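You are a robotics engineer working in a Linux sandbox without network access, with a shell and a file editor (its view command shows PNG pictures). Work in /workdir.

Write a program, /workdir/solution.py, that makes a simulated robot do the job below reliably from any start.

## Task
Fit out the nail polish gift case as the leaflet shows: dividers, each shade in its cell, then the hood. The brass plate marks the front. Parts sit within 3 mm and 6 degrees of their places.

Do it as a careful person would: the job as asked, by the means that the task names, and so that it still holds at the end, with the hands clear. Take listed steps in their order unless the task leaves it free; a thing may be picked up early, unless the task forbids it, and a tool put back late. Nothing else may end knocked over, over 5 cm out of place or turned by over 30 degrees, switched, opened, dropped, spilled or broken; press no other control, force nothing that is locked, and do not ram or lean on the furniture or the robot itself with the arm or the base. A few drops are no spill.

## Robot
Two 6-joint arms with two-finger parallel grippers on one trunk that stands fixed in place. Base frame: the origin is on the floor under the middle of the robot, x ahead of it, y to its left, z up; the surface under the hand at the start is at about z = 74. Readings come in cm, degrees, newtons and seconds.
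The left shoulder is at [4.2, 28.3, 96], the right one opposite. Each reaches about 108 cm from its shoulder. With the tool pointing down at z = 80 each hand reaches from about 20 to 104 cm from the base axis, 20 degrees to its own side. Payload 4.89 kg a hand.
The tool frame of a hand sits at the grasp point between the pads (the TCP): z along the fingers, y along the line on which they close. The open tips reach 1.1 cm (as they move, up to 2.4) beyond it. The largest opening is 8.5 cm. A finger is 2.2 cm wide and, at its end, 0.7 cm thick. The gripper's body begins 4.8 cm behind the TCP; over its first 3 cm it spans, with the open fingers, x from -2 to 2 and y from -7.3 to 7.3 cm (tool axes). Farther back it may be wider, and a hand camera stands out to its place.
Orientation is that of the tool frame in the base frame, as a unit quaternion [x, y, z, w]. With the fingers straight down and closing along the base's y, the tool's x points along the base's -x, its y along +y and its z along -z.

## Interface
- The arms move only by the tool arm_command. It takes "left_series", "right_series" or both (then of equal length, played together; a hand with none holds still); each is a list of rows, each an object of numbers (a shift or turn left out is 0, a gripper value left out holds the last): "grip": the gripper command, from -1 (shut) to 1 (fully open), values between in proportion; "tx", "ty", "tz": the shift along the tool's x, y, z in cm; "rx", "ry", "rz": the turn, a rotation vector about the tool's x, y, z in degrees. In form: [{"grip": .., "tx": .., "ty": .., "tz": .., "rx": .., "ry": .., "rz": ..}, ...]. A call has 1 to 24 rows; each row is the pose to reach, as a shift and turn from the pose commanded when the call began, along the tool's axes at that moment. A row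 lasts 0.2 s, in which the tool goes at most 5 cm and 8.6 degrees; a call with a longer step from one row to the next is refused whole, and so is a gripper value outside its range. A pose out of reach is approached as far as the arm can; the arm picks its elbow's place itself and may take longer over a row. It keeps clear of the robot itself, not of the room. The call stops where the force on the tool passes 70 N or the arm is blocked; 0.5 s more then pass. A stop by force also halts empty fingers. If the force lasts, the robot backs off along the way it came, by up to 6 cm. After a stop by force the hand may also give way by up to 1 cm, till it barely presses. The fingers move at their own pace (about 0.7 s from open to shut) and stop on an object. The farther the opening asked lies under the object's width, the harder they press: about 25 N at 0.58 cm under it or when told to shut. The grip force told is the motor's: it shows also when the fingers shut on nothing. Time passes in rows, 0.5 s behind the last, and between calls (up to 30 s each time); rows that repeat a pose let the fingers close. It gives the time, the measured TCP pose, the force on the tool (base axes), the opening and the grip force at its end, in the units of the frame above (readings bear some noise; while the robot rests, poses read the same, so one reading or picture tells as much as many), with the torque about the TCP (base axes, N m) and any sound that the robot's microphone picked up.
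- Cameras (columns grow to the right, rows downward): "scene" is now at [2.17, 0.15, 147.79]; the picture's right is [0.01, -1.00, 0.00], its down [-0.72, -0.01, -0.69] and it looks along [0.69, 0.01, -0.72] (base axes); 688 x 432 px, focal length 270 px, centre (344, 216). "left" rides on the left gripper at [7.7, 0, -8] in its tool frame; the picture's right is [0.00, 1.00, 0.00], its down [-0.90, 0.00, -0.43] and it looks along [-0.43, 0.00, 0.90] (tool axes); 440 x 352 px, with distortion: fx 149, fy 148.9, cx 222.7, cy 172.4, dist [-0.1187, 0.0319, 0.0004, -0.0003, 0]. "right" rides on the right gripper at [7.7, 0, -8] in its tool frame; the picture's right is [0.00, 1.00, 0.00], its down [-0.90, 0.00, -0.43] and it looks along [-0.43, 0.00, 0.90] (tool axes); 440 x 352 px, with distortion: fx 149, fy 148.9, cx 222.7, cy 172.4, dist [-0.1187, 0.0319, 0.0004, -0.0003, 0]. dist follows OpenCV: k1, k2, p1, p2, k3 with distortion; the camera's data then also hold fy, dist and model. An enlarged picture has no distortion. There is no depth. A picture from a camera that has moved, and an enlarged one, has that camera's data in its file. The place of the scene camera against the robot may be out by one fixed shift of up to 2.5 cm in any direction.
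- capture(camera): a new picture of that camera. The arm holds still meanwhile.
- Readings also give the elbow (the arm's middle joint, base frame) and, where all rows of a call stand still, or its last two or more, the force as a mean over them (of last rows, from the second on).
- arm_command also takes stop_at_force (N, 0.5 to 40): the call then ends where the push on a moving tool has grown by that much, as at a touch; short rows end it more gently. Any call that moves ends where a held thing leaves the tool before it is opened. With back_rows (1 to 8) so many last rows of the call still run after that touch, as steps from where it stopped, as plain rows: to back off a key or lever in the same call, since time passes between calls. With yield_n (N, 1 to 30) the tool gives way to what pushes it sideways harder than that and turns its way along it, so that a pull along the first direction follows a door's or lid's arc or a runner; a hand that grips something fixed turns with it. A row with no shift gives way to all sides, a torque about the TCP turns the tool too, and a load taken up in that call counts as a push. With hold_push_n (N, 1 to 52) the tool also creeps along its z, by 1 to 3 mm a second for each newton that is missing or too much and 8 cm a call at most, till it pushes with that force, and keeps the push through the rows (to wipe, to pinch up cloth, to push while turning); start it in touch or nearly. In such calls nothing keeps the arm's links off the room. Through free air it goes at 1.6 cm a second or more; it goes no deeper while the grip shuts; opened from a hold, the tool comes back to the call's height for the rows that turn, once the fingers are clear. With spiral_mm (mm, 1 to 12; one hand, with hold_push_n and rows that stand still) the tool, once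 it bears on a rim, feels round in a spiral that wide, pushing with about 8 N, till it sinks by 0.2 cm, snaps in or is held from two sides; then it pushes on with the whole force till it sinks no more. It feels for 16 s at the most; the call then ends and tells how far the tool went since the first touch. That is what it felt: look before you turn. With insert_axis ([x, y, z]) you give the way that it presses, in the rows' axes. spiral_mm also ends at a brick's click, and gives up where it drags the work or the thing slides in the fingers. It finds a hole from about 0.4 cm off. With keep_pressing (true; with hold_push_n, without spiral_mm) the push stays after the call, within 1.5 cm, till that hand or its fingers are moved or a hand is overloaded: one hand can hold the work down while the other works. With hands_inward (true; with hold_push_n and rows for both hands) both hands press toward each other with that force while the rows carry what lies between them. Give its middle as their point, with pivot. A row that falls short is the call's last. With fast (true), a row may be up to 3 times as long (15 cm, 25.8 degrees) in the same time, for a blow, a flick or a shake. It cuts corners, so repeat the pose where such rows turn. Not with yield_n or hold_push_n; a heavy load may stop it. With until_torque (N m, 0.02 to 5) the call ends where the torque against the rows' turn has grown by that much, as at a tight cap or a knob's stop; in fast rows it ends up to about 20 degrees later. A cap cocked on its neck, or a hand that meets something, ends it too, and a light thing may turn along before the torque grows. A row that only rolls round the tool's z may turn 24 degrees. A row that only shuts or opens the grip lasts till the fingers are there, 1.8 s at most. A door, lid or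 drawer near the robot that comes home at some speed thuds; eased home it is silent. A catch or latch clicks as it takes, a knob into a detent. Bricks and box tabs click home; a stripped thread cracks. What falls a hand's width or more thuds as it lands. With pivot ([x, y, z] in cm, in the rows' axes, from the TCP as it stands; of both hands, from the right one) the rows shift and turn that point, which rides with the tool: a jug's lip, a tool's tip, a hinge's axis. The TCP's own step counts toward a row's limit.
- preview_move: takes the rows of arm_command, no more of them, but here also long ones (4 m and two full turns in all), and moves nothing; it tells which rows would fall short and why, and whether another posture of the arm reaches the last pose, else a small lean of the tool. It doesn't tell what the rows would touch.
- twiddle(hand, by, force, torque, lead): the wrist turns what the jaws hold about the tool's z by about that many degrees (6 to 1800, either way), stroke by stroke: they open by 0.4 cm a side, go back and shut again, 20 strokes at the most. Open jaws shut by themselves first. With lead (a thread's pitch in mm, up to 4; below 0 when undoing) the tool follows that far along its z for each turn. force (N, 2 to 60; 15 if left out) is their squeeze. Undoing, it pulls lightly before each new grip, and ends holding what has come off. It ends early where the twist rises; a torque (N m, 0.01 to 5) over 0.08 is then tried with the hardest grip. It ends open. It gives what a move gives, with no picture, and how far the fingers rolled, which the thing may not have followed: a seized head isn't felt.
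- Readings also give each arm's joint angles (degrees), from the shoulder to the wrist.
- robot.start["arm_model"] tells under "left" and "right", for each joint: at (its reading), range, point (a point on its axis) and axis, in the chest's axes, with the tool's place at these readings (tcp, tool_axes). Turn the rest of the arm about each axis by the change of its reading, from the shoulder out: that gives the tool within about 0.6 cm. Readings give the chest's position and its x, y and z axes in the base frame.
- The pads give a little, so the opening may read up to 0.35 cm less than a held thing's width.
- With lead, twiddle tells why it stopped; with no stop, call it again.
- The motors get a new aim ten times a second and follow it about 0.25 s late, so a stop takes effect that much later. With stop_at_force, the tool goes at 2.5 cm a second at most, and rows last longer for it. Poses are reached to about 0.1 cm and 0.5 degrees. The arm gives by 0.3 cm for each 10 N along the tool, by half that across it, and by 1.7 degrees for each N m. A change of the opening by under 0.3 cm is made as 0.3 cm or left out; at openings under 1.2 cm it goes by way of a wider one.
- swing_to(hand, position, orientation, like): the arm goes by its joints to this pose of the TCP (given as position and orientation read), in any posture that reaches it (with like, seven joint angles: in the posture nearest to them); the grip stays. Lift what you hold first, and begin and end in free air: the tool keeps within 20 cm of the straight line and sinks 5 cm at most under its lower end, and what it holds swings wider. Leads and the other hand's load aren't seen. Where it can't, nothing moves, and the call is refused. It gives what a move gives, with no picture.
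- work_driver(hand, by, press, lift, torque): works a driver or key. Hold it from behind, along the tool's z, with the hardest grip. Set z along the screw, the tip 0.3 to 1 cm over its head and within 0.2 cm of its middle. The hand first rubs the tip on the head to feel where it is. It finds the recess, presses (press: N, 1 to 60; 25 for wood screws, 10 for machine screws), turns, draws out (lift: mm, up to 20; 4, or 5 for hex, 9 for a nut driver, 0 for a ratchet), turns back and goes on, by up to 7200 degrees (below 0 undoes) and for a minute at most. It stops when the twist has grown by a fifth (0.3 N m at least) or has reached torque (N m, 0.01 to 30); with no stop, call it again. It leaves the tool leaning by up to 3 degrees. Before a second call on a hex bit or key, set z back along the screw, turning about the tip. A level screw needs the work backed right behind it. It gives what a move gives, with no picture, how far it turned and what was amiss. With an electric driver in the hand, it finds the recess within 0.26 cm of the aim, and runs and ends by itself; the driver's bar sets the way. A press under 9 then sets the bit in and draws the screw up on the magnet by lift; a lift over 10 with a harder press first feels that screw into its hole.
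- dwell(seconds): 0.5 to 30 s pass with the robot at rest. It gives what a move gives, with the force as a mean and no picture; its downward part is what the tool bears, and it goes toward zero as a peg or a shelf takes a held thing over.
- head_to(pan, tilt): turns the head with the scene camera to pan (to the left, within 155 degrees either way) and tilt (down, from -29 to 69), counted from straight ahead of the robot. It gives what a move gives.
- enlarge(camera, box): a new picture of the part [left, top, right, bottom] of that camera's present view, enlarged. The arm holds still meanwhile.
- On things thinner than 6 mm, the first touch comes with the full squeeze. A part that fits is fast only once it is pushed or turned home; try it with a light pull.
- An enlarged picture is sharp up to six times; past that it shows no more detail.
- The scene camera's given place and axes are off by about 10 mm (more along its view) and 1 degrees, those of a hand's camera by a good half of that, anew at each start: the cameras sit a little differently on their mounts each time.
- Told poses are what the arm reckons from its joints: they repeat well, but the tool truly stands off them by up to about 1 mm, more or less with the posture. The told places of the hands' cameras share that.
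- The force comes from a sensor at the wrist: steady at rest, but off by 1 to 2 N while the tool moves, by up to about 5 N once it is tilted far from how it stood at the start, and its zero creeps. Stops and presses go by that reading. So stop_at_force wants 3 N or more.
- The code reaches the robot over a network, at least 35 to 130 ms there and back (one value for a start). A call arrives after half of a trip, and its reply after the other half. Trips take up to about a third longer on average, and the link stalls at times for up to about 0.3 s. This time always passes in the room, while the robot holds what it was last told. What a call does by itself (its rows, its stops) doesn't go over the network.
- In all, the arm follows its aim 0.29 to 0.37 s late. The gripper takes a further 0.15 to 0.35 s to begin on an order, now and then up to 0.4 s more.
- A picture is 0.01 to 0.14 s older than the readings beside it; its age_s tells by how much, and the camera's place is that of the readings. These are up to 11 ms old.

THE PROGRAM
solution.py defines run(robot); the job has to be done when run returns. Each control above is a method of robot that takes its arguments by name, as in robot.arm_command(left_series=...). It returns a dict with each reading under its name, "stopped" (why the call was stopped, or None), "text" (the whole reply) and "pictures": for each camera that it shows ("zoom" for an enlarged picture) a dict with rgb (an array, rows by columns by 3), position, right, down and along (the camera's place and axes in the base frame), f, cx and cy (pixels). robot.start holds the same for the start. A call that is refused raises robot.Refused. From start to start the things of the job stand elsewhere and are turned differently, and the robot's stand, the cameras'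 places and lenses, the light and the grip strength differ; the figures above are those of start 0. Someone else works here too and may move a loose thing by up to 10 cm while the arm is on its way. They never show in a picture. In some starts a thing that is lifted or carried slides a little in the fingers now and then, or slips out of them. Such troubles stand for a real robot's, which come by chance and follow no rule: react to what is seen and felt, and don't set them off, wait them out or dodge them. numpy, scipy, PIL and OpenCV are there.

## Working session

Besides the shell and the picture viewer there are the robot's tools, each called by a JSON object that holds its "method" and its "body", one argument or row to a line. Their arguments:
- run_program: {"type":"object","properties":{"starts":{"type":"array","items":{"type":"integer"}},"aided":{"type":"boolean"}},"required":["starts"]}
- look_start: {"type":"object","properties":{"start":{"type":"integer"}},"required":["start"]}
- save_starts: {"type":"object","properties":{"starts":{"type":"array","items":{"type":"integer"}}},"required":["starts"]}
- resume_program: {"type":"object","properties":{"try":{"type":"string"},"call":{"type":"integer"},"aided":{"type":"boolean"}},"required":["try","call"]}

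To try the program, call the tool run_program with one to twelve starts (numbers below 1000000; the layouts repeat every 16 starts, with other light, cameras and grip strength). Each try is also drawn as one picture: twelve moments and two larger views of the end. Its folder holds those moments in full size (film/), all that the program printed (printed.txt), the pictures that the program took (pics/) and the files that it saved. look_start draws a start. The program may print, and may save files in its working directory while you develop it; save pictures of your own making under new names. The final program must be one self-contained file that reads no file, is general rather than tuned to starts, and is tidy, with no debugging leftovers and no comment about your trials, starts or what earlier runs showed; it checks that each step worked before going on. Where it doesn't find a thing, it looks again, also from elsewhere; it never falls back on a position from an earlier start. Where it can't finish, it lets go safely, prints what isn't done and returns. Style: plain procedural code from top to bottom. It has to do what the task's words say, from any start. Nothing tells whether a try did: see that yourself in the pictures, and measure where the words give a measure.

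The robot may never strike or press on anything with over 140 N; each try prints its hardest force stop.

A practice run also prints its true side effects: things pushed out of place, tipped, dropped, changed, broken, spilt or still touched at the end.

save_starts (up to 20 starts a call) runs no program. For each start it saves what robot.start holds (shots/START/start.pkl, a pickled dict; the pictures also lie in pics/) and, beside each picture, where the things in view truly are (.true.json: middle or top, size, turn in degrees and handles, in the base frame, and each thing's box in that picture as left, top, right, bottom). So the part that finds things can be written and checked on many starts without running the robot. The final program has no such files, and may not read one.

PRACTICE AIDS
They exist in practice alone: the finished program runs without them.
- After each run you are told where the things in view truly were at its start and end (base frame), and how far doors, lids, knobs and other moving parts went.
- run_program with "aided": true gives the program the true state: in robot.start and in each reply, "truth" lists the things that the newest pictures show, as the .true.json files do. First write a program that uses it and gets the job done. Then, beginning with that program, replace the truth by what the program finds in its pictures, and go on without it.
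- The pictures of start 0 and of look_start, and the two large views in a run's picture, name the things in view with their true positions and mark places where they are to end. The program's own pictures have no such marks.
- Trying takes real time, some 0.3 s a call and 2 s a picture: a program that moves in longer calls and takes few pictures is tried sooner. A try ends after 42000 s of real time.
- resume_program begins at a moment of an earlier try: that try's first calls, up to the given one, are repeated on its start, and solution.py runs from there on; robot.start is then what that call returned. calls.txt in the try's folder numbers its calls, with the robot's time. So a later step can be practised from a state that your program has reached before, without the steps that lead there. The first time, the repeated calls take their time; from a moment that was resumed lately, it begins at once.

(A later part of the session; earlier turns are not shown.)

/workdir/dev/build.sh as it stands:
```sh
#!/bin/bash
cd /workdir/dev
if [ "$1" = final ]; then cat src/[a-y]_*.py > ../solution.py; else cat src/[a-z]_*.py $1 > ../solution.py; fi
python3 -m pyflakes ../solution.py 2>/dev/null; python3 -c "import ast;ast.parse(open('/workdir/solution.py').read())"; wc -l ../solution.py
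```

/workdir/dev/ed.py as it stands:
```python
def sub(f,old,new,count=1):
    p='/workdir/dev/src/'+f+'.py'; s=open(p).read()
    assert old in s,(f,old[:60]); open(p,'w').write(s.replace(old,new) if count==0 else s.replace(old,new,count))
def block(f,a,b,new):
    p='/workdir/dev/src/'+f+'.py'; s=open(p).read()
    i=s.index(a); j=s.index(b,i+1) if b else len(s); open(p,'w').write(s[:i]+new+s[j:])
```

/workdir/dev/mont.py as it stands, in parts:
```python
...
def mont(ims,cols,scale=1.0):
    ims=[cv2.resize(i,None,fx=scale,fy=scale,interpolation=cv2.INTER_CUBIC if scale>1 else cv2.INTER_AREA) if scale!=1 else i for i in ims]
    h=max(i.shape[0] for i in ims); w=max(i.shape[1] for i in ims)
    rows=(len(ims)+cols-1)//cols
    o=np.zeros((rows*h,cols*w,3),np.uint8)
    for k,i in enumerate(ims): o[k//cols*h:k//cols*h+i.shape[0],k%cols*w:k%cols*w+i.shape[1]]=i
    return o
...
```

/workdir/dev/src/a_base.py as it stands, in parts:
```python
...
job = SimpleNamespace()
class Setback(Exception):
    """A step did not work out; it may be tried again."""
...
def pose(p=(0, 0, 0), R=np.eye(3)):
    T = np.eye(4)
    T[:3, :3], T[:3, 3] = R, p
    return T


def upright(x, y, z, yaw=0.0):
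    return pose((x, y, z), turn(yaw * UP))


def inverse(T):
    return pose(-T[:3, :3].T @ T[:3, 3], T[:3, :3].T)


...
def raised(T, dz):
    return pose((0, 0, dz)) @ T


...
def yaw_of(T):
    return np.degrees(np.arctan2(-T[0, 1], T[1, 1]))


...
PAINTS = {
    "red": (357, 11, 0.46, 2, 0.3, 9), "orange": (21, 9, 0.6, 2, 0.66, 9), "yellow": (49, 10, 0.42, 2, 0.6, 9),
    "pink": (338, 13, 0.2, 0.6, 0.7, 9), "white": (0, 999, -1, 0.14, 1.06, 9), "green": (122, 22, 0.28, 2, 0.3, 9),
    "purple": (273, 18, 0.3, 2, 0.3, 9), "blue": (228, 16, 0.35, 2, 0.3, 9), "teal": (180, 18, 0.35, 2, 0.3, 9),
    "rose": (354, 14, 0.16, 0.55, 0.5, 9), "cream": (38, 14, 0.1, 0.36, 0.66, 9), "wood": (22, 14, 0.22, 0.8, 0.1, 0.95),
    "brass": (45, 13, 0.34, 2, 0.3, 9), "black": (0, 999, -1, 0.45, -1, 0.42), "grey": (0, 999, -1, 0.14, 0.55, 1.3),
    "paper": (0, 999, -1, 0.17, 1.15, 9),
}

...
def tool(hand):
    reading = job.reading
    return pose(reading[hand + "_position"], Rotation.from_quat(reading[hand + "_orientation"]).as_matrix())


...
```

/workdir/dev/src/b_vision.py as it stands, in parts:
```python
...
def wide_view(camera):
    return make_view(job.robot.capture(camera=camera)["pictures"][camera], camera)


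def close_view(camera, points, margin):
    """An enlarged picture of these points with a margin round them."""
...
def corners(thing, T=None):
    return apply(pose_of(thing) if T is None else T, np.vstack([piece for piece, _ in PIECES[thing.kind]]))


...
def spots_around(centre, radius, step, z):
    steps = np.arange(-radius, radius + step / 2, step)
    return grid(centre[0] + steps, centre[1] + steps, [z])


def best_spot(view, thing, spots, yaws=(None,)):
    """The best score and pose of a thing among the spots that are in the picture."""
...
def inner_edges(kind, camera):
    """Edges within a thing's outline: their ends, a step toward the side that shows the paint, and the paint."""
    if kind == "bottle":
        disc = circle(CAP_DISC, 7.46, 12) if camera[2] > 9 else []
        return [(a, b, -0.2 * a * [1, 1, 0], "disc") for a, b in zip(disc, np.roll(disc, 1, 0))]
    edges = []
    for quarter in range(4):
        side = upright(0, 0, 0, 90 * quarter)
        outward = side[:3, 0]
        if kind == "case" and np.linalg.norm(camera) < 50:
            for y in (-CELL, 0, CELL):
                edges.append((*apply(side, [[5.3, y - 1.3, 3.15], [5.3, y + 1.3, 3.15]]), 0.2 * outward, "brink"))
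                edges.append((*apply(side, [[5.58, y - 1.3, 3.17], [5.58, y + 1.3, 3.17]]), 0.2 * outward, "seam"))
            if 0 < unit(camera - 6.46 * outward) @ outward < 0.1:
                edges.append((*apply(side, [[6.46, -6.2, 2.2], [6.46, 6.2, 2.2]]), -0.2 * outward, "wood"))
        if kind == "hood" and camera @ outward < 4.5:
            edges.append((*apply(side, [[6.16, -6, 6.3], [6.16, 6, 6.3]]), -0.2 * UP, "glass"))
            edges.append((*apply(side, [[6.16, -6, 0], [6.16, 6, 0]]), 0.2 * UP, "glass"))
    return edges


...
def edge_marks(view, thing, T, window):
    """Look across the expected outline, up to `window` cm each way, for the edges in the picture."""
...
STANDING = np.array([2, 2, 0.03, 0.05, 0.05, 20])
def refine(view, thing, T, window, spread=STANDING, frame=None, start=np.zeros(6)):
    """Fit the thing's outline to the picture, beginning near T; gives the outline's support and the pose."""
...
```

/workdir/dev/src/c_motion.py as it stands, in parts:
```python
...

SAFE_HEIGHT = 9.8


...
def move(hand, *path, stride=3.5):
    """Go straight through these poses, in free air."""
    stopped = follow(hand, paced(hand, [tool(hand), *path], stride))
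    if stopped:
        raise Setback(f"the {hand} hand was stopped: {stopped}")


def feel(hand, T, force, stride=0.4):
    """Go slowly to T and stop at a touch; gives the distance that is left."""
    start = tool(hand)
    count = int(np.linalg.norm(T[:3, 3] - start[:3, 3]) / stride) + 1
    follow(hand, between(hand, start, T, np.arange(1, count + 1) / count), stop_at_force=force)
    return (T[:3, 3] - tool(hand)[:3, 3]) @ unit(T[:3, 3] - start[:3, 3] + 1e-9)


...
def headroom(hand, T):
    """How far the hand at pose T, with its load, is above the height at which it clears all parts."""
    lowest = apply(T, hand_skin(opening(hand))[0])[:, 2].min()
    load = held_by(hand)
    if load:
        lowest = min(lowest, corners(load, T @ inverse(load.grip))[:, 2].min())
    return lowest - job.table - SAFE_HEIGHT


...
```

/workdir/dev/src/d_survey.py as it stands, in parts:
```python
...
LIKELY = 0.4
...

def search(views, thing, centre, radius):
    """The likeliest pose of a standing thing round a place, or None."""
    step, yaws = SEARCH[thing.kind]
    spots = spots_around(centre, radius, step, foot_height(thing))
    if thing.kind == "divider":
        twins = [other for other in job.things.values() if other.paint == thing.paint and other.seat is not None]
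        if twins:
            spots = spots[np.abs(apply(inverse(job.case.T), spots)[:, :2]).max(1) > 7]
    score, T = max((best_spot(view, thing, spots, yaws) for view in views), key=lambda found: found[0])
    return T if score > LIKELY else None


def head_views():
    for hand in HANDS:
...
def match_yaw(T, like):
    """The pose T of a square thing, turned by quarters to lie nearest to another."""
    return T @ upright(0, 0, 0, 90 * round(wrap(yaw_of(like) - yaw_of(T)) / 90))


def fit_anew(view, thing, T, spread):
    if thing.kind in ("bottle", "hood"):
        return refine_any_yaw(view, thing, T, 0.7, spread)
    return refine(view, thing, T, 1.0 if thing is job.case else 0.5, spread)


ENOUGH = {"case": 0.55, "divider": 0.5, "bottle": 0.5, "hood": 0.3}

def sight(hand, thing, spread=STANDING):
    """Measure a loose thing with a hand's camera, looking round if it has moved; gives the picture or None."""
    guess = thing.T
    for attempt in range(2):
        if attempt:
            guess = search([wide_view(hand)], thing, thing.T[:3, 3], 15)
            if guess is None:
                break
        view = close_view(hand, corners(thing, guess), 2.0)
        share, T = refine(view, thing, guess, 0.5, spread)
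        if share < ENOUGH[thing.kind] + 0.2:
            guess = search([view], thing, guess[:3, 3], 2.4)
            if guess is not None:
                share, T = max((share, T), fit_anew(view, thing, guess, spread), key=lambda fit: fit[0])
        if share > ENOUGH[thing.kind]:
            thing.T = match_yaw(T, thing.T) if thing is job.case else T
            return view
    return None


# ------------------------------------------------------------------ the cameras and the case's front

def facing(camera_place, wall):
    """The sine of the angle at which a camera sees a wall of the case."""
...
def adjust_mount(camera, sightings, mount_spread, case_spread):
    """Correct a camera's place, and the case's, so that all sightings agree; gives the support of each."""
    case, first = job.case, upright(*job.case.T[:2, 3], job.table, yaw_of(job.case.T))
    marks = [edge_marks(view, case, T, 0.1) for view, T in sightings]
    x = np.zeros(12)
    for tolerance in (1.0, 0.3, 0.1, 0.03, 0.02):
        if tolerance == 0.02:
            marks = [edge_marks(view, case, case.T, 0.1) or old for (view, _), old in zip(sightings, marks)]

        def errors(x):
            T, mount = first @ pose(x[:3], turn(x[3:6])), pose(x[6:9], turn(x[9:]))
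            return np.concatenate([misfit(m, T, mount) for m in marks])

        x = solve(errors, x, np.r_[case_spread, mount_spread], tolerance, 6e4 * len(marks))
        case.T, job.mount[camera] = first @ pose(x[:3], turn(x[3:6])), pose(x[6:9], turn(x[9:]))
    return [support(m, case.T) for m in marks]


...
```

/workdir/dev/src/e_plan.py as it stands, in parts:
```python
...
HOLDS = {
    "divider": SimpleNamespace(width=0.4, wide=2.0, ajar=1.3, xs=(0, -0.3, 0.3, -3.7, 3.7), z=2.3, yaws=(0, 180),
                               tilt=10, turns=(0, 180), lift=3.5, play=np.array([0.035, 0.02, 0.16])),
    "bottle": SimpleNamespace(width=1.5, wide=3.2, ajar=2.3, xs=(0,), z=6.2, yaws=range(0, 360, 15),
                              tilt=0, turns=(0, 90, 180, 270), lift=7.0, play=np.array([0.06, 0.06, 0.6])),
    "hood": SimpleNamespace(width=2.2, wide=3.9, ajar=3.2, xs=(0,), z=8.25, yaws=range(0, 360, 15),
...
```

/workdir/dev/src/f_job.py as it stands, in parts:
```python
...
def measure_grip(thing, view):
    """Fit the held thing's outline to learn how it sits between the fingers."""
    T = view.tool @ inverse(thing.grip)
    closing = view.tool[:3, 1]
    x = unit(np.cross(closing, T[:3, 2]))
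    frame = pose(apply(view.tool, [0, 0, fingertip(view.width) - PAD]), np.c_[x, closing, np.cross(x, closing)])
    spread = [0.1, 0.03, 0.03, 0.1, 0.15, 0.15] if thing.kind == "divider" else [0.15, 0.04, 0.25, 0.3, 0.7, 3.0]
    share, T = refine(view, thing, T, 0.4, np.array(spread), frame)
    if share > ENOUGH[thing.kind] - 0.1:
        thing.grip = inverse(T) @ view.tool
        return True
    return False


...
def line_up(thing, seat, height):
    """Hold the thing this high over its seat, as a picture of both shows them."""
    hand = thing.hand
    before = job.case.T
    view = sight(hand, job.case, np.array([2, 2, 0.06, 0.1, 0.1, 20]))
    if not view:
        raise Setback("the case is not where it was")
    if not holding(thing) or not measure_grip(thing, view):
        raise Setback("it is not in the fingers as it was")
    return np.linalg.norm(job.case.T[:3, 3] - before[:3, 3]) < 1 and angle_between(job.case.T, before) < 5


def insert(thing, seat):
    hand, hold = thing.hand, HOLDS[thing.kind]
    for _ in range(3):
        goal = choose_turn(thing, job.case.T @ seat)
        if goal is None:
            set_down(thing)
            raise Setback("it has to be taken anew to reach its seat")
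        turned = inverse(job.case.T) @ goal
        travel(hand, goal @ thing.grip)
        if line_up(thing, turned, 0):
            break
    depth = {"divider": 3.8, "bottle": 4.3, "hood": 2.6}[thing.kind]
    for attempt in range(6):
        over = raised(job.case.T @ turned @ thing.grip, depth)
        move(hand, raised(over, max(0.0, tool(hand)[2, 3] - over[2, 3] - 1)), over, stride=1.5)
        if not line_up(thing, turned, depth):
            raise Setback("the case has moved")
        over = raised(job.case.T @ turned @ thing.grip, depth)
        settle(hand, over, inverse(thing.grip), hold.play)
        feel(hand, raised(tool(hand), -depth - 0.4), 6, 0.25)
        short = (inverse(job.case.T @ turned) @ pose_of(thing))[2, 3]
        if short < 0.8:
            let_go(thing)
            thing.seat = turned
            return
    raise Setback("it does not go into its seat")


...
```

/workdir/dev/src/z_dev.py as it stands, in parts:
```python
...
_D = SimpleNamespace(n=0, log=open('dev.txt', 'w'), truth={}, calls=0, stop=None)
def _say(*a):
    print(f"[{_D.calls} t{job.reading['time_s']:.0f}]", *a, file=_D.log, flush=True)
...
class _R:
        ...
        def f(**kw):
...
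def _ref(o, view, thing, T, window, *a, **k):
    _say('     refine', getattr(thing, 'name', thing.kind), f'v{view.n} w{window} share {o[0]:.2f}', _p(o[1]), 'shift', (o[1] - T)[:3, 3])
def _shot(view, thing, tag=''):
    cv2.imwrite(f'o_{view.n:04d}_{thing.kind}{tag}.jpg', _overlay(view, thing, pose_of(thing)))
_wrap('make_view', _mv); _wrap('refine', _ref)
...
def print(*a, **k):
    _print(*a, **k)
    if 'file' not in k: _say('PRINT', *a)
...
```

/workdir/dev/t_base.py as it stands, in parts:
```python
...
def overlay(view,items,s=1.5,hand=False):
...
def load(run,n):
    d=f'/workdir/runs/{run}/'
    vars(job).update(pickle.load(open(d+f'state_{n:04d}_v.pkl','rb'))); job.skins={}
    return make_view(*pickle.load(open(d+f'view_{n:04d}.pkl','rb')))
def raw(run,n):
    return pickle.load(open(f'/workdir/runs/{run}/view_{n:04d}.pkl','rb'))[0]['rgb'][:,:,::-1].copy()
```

View /workdir/start0/pics/000_scene.png

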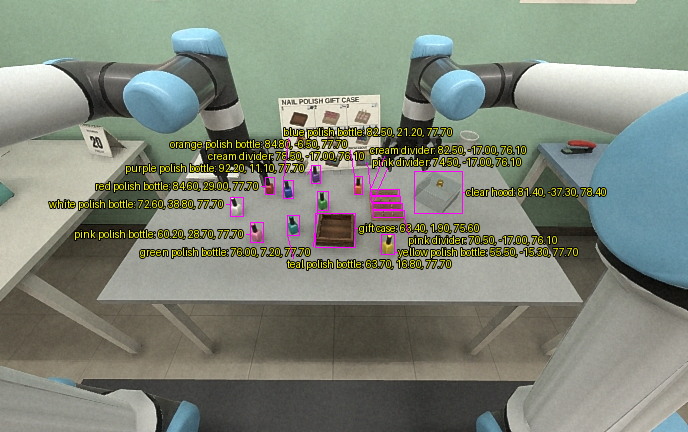

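```bash
cd /workdir; for s in 2 1; do awk '/BEGIN hood/{f=1} f' runs/009_start$s/dev.txt | cut -c1-170 | grep -v "refine hood.*w0.7" | head -40; echo; done; ls runs/009_start2 | grep hood; ls runs/009_start1 | tail -8;  grep -c . runs/009_start2/calls.txt; tail -3 runs/009_start2/calls.txt | cut -c1-200
```

```text
[284 t457] BEGIN hood
[284 t457]   plan hood right [ 79.   -33.73  83.51] yaw -45.00 tilt 0.00
[289 t468]    TRUE moved purple polish bottle [79.8 -3.3 78.3] 8.0 0 from [67.5 32.3 77.7]
[289 t468]      refine hood v289 w0.5 share 0.16 [ 79.15 -33.63  73.98] yaw -0.31 tilt 0.00 shift [ 0.15  0.1  -0.  ]
[289 t468]      scan hood v289 1.00 [ 79.2  -33.53  74.09] yaw -0.00 tilt 0.00
[289 t468]      refine knob v289 w0.7 share 0.94 [ 79.31 -33.61  74.07] yaw -0.00 tilt 0.00 shift [ 0.11 -0.08 -0.02]
[289 t468]      refine hood v289 w0.2 share 0.87 [ 79.33 -33.67  74.02] yaw 66.06 tilt 0.01 shift [ 0.02 -0.06 -0.05]
[289 t468]      refine hood v289 w0.2 share 0.86 [ 79.33 -33.67  74.02] yaw 66.06 tilt 0.01 shift [ 0.02 -0.06 -0.05]
[289 t468]      refine hood v289 w0.2 share 0.87 [ 79.33 -33.67  74.02] yaw 66.06 tilt 0.01 shift [ 0.03 -0.06 -0.05]
[289 t468]   sight right hood True [ 79.33 -33.67  74.02] yaw 66.06 tilt 0.01
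[289 t468]   plan hood right [ 79.33 -33.67  83.55] yaw -38.94 tilt 0.01
[291 t470]      refine hood v291 w0.5 share 0.79 [ 79.34 -33.65  74.  ] yaw 66.04 tilt 0.01 shift [ 0.01  0.03 -0.02]
[291 t470]   sight right hood True [ 79.34 -33.65  74.  ] yaw 66.04 tilt 0.01
[293 t473]   feel left 0.06 [-0.2, -0.1, 0.1] [0.03, -0.03, 0.01] [ 79.4  -33.6   83.59] yaw -39.15 tilt 0.23
[295 t477]   closed 2.2 27.7 [0.0, -0.6, -2.2]
[297 t480]    TRUE held clear hood true-est [0.07 0.01 0.12] dyaw 0.4 tilt 0
[297 t480]      refine case v297 w0.5 share 0.80 [75.64 -0.12 74.01] yaw 97.75 tilt 0.14 shift [-0.11  0.04 -0.14]
[297 t480]   sight right case True [75.64 -0.12 74.01] yaw 97.75 tilt 0.14
[297 t480]      refine hood v297 w0.4 share 0.69 [75.63 -0.06 83.97] yaw 97.70 tilt 0.39 shift [-0.13  0.03  0.09]
[297 t480]   grip True foot in tool [0.16 0.01 9.5 ] w 2.2
[299 t482]    TRUE held clear hood true-est [ 0.2   0.01 -0.07] dyaw 0.4 tilt 0
[299 t482]      refine case v299 w0.5 share 0.65 [75.63 -0.15 74.  ] yaw 97.74 tilt 0.14 shift [-0.01 -0.03 -0.01]
[299 t482]      scan case v299 0.24 [75.24 -1.52 74.09] yaw 8.00 tilt 0.00
[299 t482]   sight right case True [75.63 -0.15 74.  ] yaw 97.74 tilt 0.14
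[299 t482]      refine hood v299 w0.4 share 0.70 [75.62 -0.17 78.84] yaw 97.76 tilt 0.26 shift [ 0.03 -0.05 -0.03]
[299 t482]   grip True foot in tool [ 0.13 -0.03  9.53] w 2.2
[299 t482]   settled [-0.02  0.01  0.05] 0.01
[300 t482]    STOP arm_command stopped in row 13 (right hand): the force on the tool changed by as much as was asked; the [[0.3, -0.5, -1.3]]
[300 t486]   feel left 0.37 [0.3, -0.5, -1.3] [0.03, 0.06, 0.03] [75.71 -0.08 85.74] yaw -7.68 tilt 0.57
[302 t489] PART hood True

[306 t462] BEGIN hood
[306 t462]   plan hood right [ 62.2  -31.6   83.53] yaw -45.00 tilt 0.00
[310 t471]    TRUE moved purple polish bottle [70.8  3.7 78.3] 177.0 0 from [81.7 32.  77.7]
[310 t471]      refine hood v310 w0.5 share 0.75 [ 62.3  -31.5   74.05] yaw 5.50 tilt 0.03 shift [0.1  0.1  0.05]
[310 t471]   sight right hood True [ 62.3  -31.5   74.05] yaw 5.50 tilt 0.03
[310 t471]   plan hood right [ 62.29 -31.49  83.58] yaw -39.50 tilt 0.03
[312 t473]      refine hood v312 w0.5 share 0.81 [ 62.3  -31.46  74.05] yaw 5.61 tilt 0.05 shift [-0.    0.03 -0.  ]
[312 t473]   sight right hood True [ 62.3  -31.46  74.05] yaw 5.61 tilt 0.05
[314 t476]   feel left 0.02 [0.5, -0.3, 0.0] [0.05, 0.08, -0.01] [ 62.32 -31.51  83.6 ] yaw -39.41 tilt 0.51
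[316 t480]   closed 2.16 35.7 [-0.2, -0.4, -2.4]
[318 t482]    TRUE held clear hood true-est [ 0.05 -0.   -0.01] dyaw -0.3 tilt 0
[318 t482]      refine case v318 w0.5 share 0.24 [74.27 -0.2  74.01] yaw -93.43 tilt 0.11 shift [ 0.04  0.02 -0.01]
[318 t482]      scan case v318 0.07 [75.83 -2.62 74.  ] yaw 16.00 tilt 0.00
[319 t482]    TRUE held clear hood true-est [ 0.05 -0.   -0.01] dyaw -0.3 tilt 0
[319 t482]      scan case v319 0.07 [78.23 -0.22 74.  ] yaw 80.00 tilt 0.00
[319 t482]   sight right case False [74.23 -0.22 74.02] yaw -93.31 tilt 0.12
[319 t482] PRINT hood: the case is not where it was
[321 t484]    TRUE held clear hood true-est [ 0.09 -0.04 -0.02] dyaw 0.0 tilt 0
[321 t484]      refine case v321 w0.5 share 0.09 [74.29 -0.15 73.98] yaw -92.88 tilt 0.13 shift [ 0.05  0.08 -0.04]
[321 t484]      scan case v321 0.08 [74.83 -1.62 74.  ] yaw 88.00 tilt 0.00
[322 t484]    TRUE held clear hood true-est [ 0.09 -0.04 -0.02] dyaw 0.0 tilt 0
[322 t484]      scan case v322 0.07 [ 75.73 -10.72  74.  ] yaw 80.00 tilt 0.00
[322 t484]   sight right case False [74.23 -0.22 74.02] yaw -93.31 tilt 0.12
[322 t484] PRINT hood: the case is not where it was
[324 t485]    TRUE held clear hood true-est [ 0.02 -0.02 -0.04] dyaw 0.1 tilt 0
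[324 t485]      refine case v324 w0.5 share 0.27 [74.29 -0.2  74.01] yaw -93.45 tilt 0.10 shift [ 0.05  0.03 -0.01]
[324 t485]      scan case v324 0.07 [76.33 -2.12 74.  ] yaw -0.00 tilt 0.00
[325 t485]    TRUE held clear hood true-est [ 0.02  0.08 -0.04] dyaw 0.1 tilt 0
[325 t485]      scan case v325 0.08 [ 86.23 -11.22  74.  ] yaw 32.00 tilt 0.00
[325 t485]   sight right case False [74.23 -0.22 74.02] yaw -93.31 tilt 0.12
[325 t485] PRINT hood: the case is not where it was
[327 t486]    TRUE held clear hood true-est [ 0.02 -0.01 -0.03] dyaw -0.3 tilt 0
[327 t486]      refine case v327 w0.5 share 0.22 [74.27 -0.19 74.02] yaw -93.38 tilt 0.11 shift [ 0.04  0.04 -0.01]
[327 t486]      scan case v327 0.09 [75.83 -2.62 74.  ] yaw 16.00 tilt 0.00
[328 t486]    TRUE held clear hood true-est [ 0.02 -0.01 -0.03] dyaw -0.3 tilt 0
[328 t486]      scan case v328 0.07 [85.23 -0.22 74.  ] yaw 16.00 tilt 0.00
[328 t486]   sight right case False [74.23 -0.22 74.02] yaw -93.31 tilt 0.12
[328 t486] PRINT hood: the case is not where it was
[328 t486] PART hood False
[328 t486] PRINT Not done: hood

o_0289_hood.jpg
o_0291_hood.jpg
o_0297_hood_held.jpg
o_0299_hood_held.jpg
view_0318.pkl
view_0319.pkl
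view_0321.pkl
view_0322.pkl
view_0324.pkl
view_0325.pkl
view_0327.pkl
view_0328.pkl
304
302 488.7 s arm_command
303 493.4 s arm_command
304 494.4 s arm_command
```

```bash
cd /workdir/dev; cat mont.py; cat > t.py <<'E'
from t_base import *
ims=[raw('009_start2',297),raw('009_start2',299),raw('009_start1',318),raw('009_start1',319)]
cv2.imwrite('a.png',mont(ims,2) if False else np.vstack([np.hstack([cv2.resize(i,(660,528)) for i in ims[:2]]),np.hstack([cv2.resize(i,(660,528)) for i in ims[2:]])]))
print([i.shape for i in ims])
E
python3 t.py
```

```text
import sys,cv2,numpy as np
def mont(ims,cols,scale=1.0):
    ims=[cv2.resize(i,None,fx=scale,fy=scale,interpolation=cv2.INTER_CUBIC if scale>1 else cv2.INTER_AREA) if scale!=1 else i for i in ims]
    h=max(i.shape[0] for i in ims); w=max(i.shape[1] for i in ims)
    rows=(len(ims)+cols-1)//cols
    o=np.zeros((rows*h,cols*w,3),np.uint8)
    for k,i in enumerate(ims): o[k//cols*h:k//cols*h+i.shape[0],k%cols*w:k%cols*w+i.shape[1]]=i
    return o
if __name__=='__main__':
    out,cols,scale=sys.argv[1],int(sys.argv[2]),float(sys.argv[3])
    cv2.imwrite(out,mont([cv2.imread(f) for f in sys.argv[4:]],cols,scale))
[(351, 440, 3), (351, 440, 3), (351, 440, 3), (352, 440, 3)]
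```

View /workdir/dev/a.png

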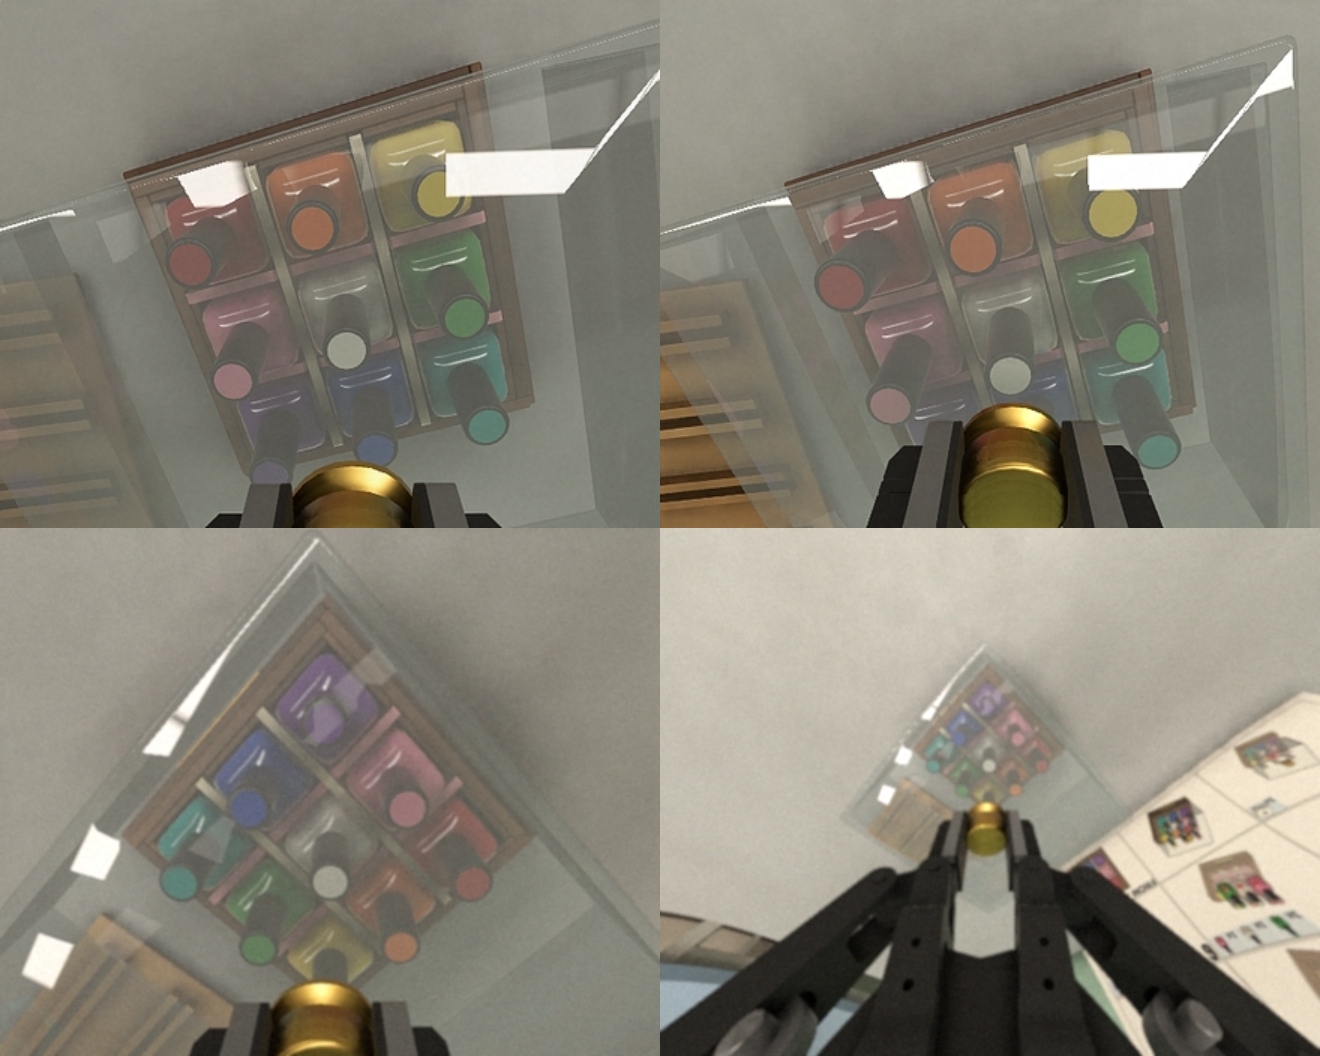

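```bash
cd /workdir/dev; for s in 3; do awk '/BEGIN hood/{f=1} f' ../runs/009_start$s/dev.txt | grep -E "refine case|TRUE held" | cut -c1-150 | head -6; done; cat > t.py <<'E'
from t_base import *
PAINTS['hazy']=(20,20,0.1,0.8,0.1,1.1)
ims=[]
for run,ns in (('009_start2',(297,299)),('009_start1',(318,319,321,327)),('009_start3',None)):
    if ns is None:
        ns=sorted(int(f[-8:-4]) for f in glob.glob(f'../runs/{run}/view_*.pkl'))[-8:][::2][:2]
    for n in ns:
        for paint in ('wood','hazy'):
            v=load(run,n); c=job.case; c.paint=paint
            r=[]
            for d in ((0,0,0),(0.25,-.2,1.5),(-.3,.2,-2)):
                s,T=refine(v,c,upright(d[0],d[1],0)@c.T@upright(0,0,0,d[2]),0.5,np.array([2,2,.06,.1,.1,20]))
                r.append(f"{s:.2f} {(T-c.T)[:3,3]} {yaw_of(T)-yaw_of(c.T):.2f}")
            sc=best_spot(v,c,spots_around(c.T[:3,3],12,1,job.table),range(0,90,8))
            print(run,n,paint,' | '.join(r),'scan %.2f'%sc[0],(sc[1]-c.T)[:2,3])
        if n in (299,318) or run[-1]=='3' and n==ns[0]: ims.append(overlay(v,[(c,T)]))
cv2.imwrite('a.png',mont(ims,3,0.8))
E
python3 t.py
```

```text
[312 t546]    TRUE held clear hood true-est [-0.07 -0.09 -0.08] dyaw 0.0 tilt 0
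[312 t546]      refine case v312 w0.5 share 0.48 [ 77.57 -15.29  74.14] yaw 171.92 tilt 0.19 shift [0.01 0.11 0.1 ]
[313 t546]    TRUE held clear hood true-est [-0.07 -0.09 -0.08] dyaw 0.0 tilt 0
[315 t547]    TRUE held clear hood true-est [-0.08 -0.08 -0.14] dyaw -0.5 tilt 0
[315 t547]      refine case v315 w0.5 share 0.56 [ 77.57 -15.33  74.11] yaw 171.90 tilt 0.19 shift [0.01 0.08 0.07]
[317 t550]    TRUE held clear hood true-est [-0.02 -0.08 -0.15] dyaw 0.1 tilt 0
009_start2 297 wood 0.26 [-0.11  0.04 -0.1 ] 0.12 | 0.24 [ 0.04 -1.05 -0.  ] 0.14 | 0.26 [-0.11  0.04 -0.1 ] 0.12 scan 0.20 [-1.  2.]
009_start2 297 hazy 0.72 [-0.11  0.04 -0.14] 0.11 | 0.72 [-0.11  0.04 -0.14] 0.11 | 0.72 [-0.11  0.04 -0.14] 0.11 scan 0.34 [0. 0.]
009_start2 299 wood 0.34 [-0.01 -0.03 -0.  ] 0.01 | 0.34 [-0.01 -0.03 -0.  ] 0.01 | 0.35 [-0.01 -0.03 -0.  ] 0.01 scan 0.22 [-1.  3.]
009_start2 299 hazy 0.66 [-0.01 -0.02 -0.03] -0.00 | 0.67 [-0.01 -0.02 -0.03] 0.00 | 0.66 [-0.01 -0.02 -0.03] 0.00 scan 0.31 [ 5.5 -8.5]
009_start1 318 wood 0.08 [0.07 0.34 0.  ] -0.39 | 0.08 [0.07 0.37 0.  ] -0.34 | 0.09 [-0.9   0.71 -0.  ] 8.52 scan 0.08 [11. -1.]
009_start1 318 hazy 0.65 [ 0.02  0.01 -0.02] -0.40 | 0.72 [-0.   -0.37 -0.01] -0.28 | 0.65 [ 0.02  0.01 -0.01] -0.40 scan 0.51 [0. 0.]
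009_start1 319 wood 0.00 [0. 0. 0.] 0.00 | 0.00 [ 0.25 -0.2   0.  ] 1.50 | 0.00 [-0.3  0.2  0. ] -2.00 scan 0.07 [4. 0.]
009_start1 319 hazy 0.46 [ 0.08 -0.06  0.  ] -0.02 | 0.49 [ 0.08 -0.06  0.  ] -0.02 | 0.45 [ 0.08 -0.06 -0.  ] -0.07 scan 0.31 [-0.33 -5.33]
009_start1 321 wood 0.14 [-0.49 -0.33 -0.  ] 8.35 | 0.00 [ 0.25 -0.2   0.  ] 1.50 | 0.13 [-0.53  0.18  0.  ] 8.44 scan 0.10 [-1.  -6.5]
009_start1 321 hazy 0.67 [-0.01 -0.37 -0.03] -0.36 | 0.68 [-0.01 -0.37 -0.03] -0.37 | 0.64 [ 0.01  0.   -0.04] -0.46 scan 0.48 [0. 0.]
009_start1 327 wood 0.09 [ 0.04 -0.07 -0.04] -0.31 | 0.09 [ 0.04 -0.03 -0.01] -0.32 | 0.10 [-0.81  0.15 -0.  ] 8.81 scan 0.10 [ 0. -5.]
009_start1 327 hazy 0.69 [ 0.02  0.   -0.02] -0.44 | 0.72 [-0.01 -0.38 -0.02] -0.30 | 0.69 [ 0.02  0.   -0.02] -0.44 scan 0.49 [0. 0.]
009_start3 313 wood 0.00 [0. 0. 0.] 0.00 | 0.00 [ 0.25 -0.2   0.  ] 1.50 | 0.00 [-0.3  0.2  0. ] -2.00 scan 0.09 [  3.5 -11.5]
009_start3 313 hazy 0.59 [-0.03 -0.02 -0.02] 0.07 | 0.60 [-0.02  0.01 -0.05] 0.07 | 0.59 [-0.03 -0.05  0.  ] 0.02 scan 0.37 [ -2.5 -11. ]
009_start3 317 wood 0.04 [-0.34 -3.09 -0.  ] -346.98 | 0.05 [-0.32 -0.49  0.  ] 4.90 | 0.09 [0.09 0.09 0.  ] -346.81 scan 0.14 [ 8. -1.]
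009_start3 317 hazy 0.53 [-0.    0.02  0.03] 0.04 | 0.47 [-0.02 -0.08 -0.06] 0.04 | 0.52 [-0.    0.02  0.  ] 0.07 scan 0.37 [0. 0.]
```

View /workdir/dev/a.png

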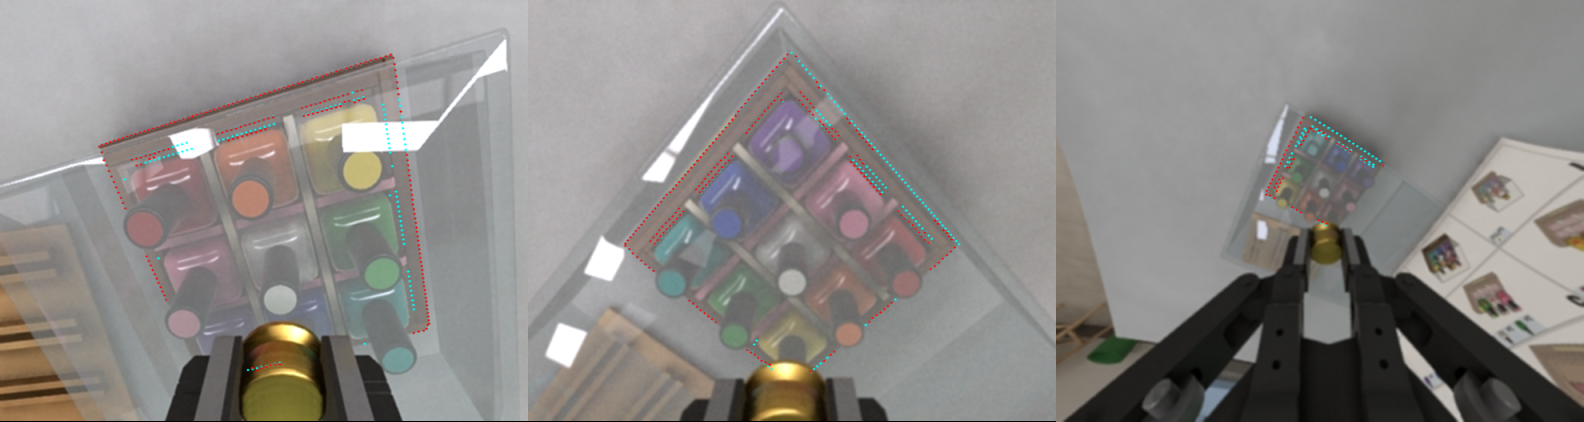

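```bash
cd /workdir/dev
cat > e.py <<'E'
from ed import *
sub('a_base','''    "paper": (0, 999, -1, 0.17, 1.15, 9),
''','''    "paper": (0, 999, -1, 0.17, 1.15, 9), "hazy wood": (20, 20, 0.1, 0.8, 0.1, 1.1),
''')
sub('b_vision','''-0.2 * outward, "wood"))''','''-0.2 * outward, "own"))''')
sub('c_motion','SAFE_HEIGHT = 9.8\n','SAFE_HEIGHT, SLIDE = 9.8, 1.8\n')
sub('c_motion','''corners(load, T @ inverse(load.grip))[:, 2].min())''','''corners(load, T @ inverse(load.grip))[:, 2].min() - SLIDE)''')
block('d_survey','def sight(','\n\n# ------------------------------------------------------------------ the cameras','''def sight(hand, thing, spread=STANDING, window=0.5):
    """Measure a loose thing with a hand's camera, looking round if it has moved; gives the picture or None."""
    guess = thing.T
    for attempt in range(2):
        if attempt:
            guess = search([wide_view(hand)], thing, thing.T[:3, 3], 15, 0.25)
            if guess is None:
                break
        view = close_view(hand, corners(thing, guess), 2.0)
        share, T = refine(view, thing, guess, window, spread)
        if share < ENOUGH[thing.kind] + (0.2 if window > 0.3 else -0.15):
            guess = search([view], thing, guess[:3, 3], 2.4, 0.2)
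            if guess is not None:
                share, T = max((share, T), fit_anew(view, thing, guess, spread), key=lambda fit: fit[0])
        if share > ENOUGH[thing.kind] - (0 if window > 0.3 else 0.15):
            thing.T = match_yaw(T, thing.T) if thing is job.case else T
            return view
    return None
''')
sub('d_survey','def search(views, thing, centre, radius):','def search(views, thing, centre, radius, least=LIKELY):')
sub('d_survey','''    return T if score > LIKELY else None


def head_views''','''    return T if score > least else None


def head_views''')
sub('d_survey','''    marks = [edge_marks(view, case, T, 0.1) for view, T in sightings]
''','''    marks = [edge_marks(view, case, T, 0.1) for view, T in sightings]
    if not all(marks):
        raise Setback("the case's outline is too faint")
''')
sub('f_job','''    share, T = refine(view, thing, T, 0.4, np.array(spread), frame)
''','''    fits = [(*refine(view, thing, T @ pose((0, 0, -slide)), 0.4, np.array(spread), frame), slide) for slide in np.arange(0, 2.2, 0.35)]
    share, T, _ = max(fits, key=lambda fit: fit[0] - 0.08 * (fit[2] > 0))
''')
sub('f_job','''np.array([2, 2, 0.06, 0.1, 0.1, 20]))
''','''np.array([2, 2, 0.06, 0.1, 0.1, 20]), 0.2 if thing is job.hood else 0.5)
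''')
sub('f_job','''    hand, hold = thing.hand, HOLDS[thing.kind]
    for _ in range(3):
        goal''','''    hand, hold = thing.hand, HOLDS[thing.kind]
    job.case.paint = "hazy wood" if thing is job.hood else "wood"
    for _ in range(3):
        goal''')
sub('f_job','''        move(hand, raised(over, max(0.0, tool(hand)[2, 3] - over[2, 3] - 1)), over, stride=1.5)
''','''        move(hand, raised(over, max(0.0, tool(hand)[2, 3] - over[2, 3] - 0.5)), stride=1.5)
        if feel(hand, over, 6, 0.5) > 0.3:
            move(hand, raised(tool(hand), 2))
''')
sub('f_job','''        feel(hand, raised(tool(hand), -depth - 0.4), 6, 0.25)
''','''        feel(hand, raised(tool(hand), -depth - 0.9), 6, 0.25)
''')
sub('f_job','if short < 0.8:','if abs(short) < 0.4:')
sub('z_dev',"""    _say('     refine',""","""    if o[0] > 0.45 or window != 0.4 or not hasattr(_D, 'last') or _D.last != view.n: _say('     refine',""")
sub('z_dev',"""'shift', (o[1] - T)[:3, 3])
""","""'shift', (o[1] - T)[:3, 3])
    if window == 0.4: _D.last = view.n
""")
E
python3 e.py && ./build.sh
```

```text
1359 ../solution.py
```

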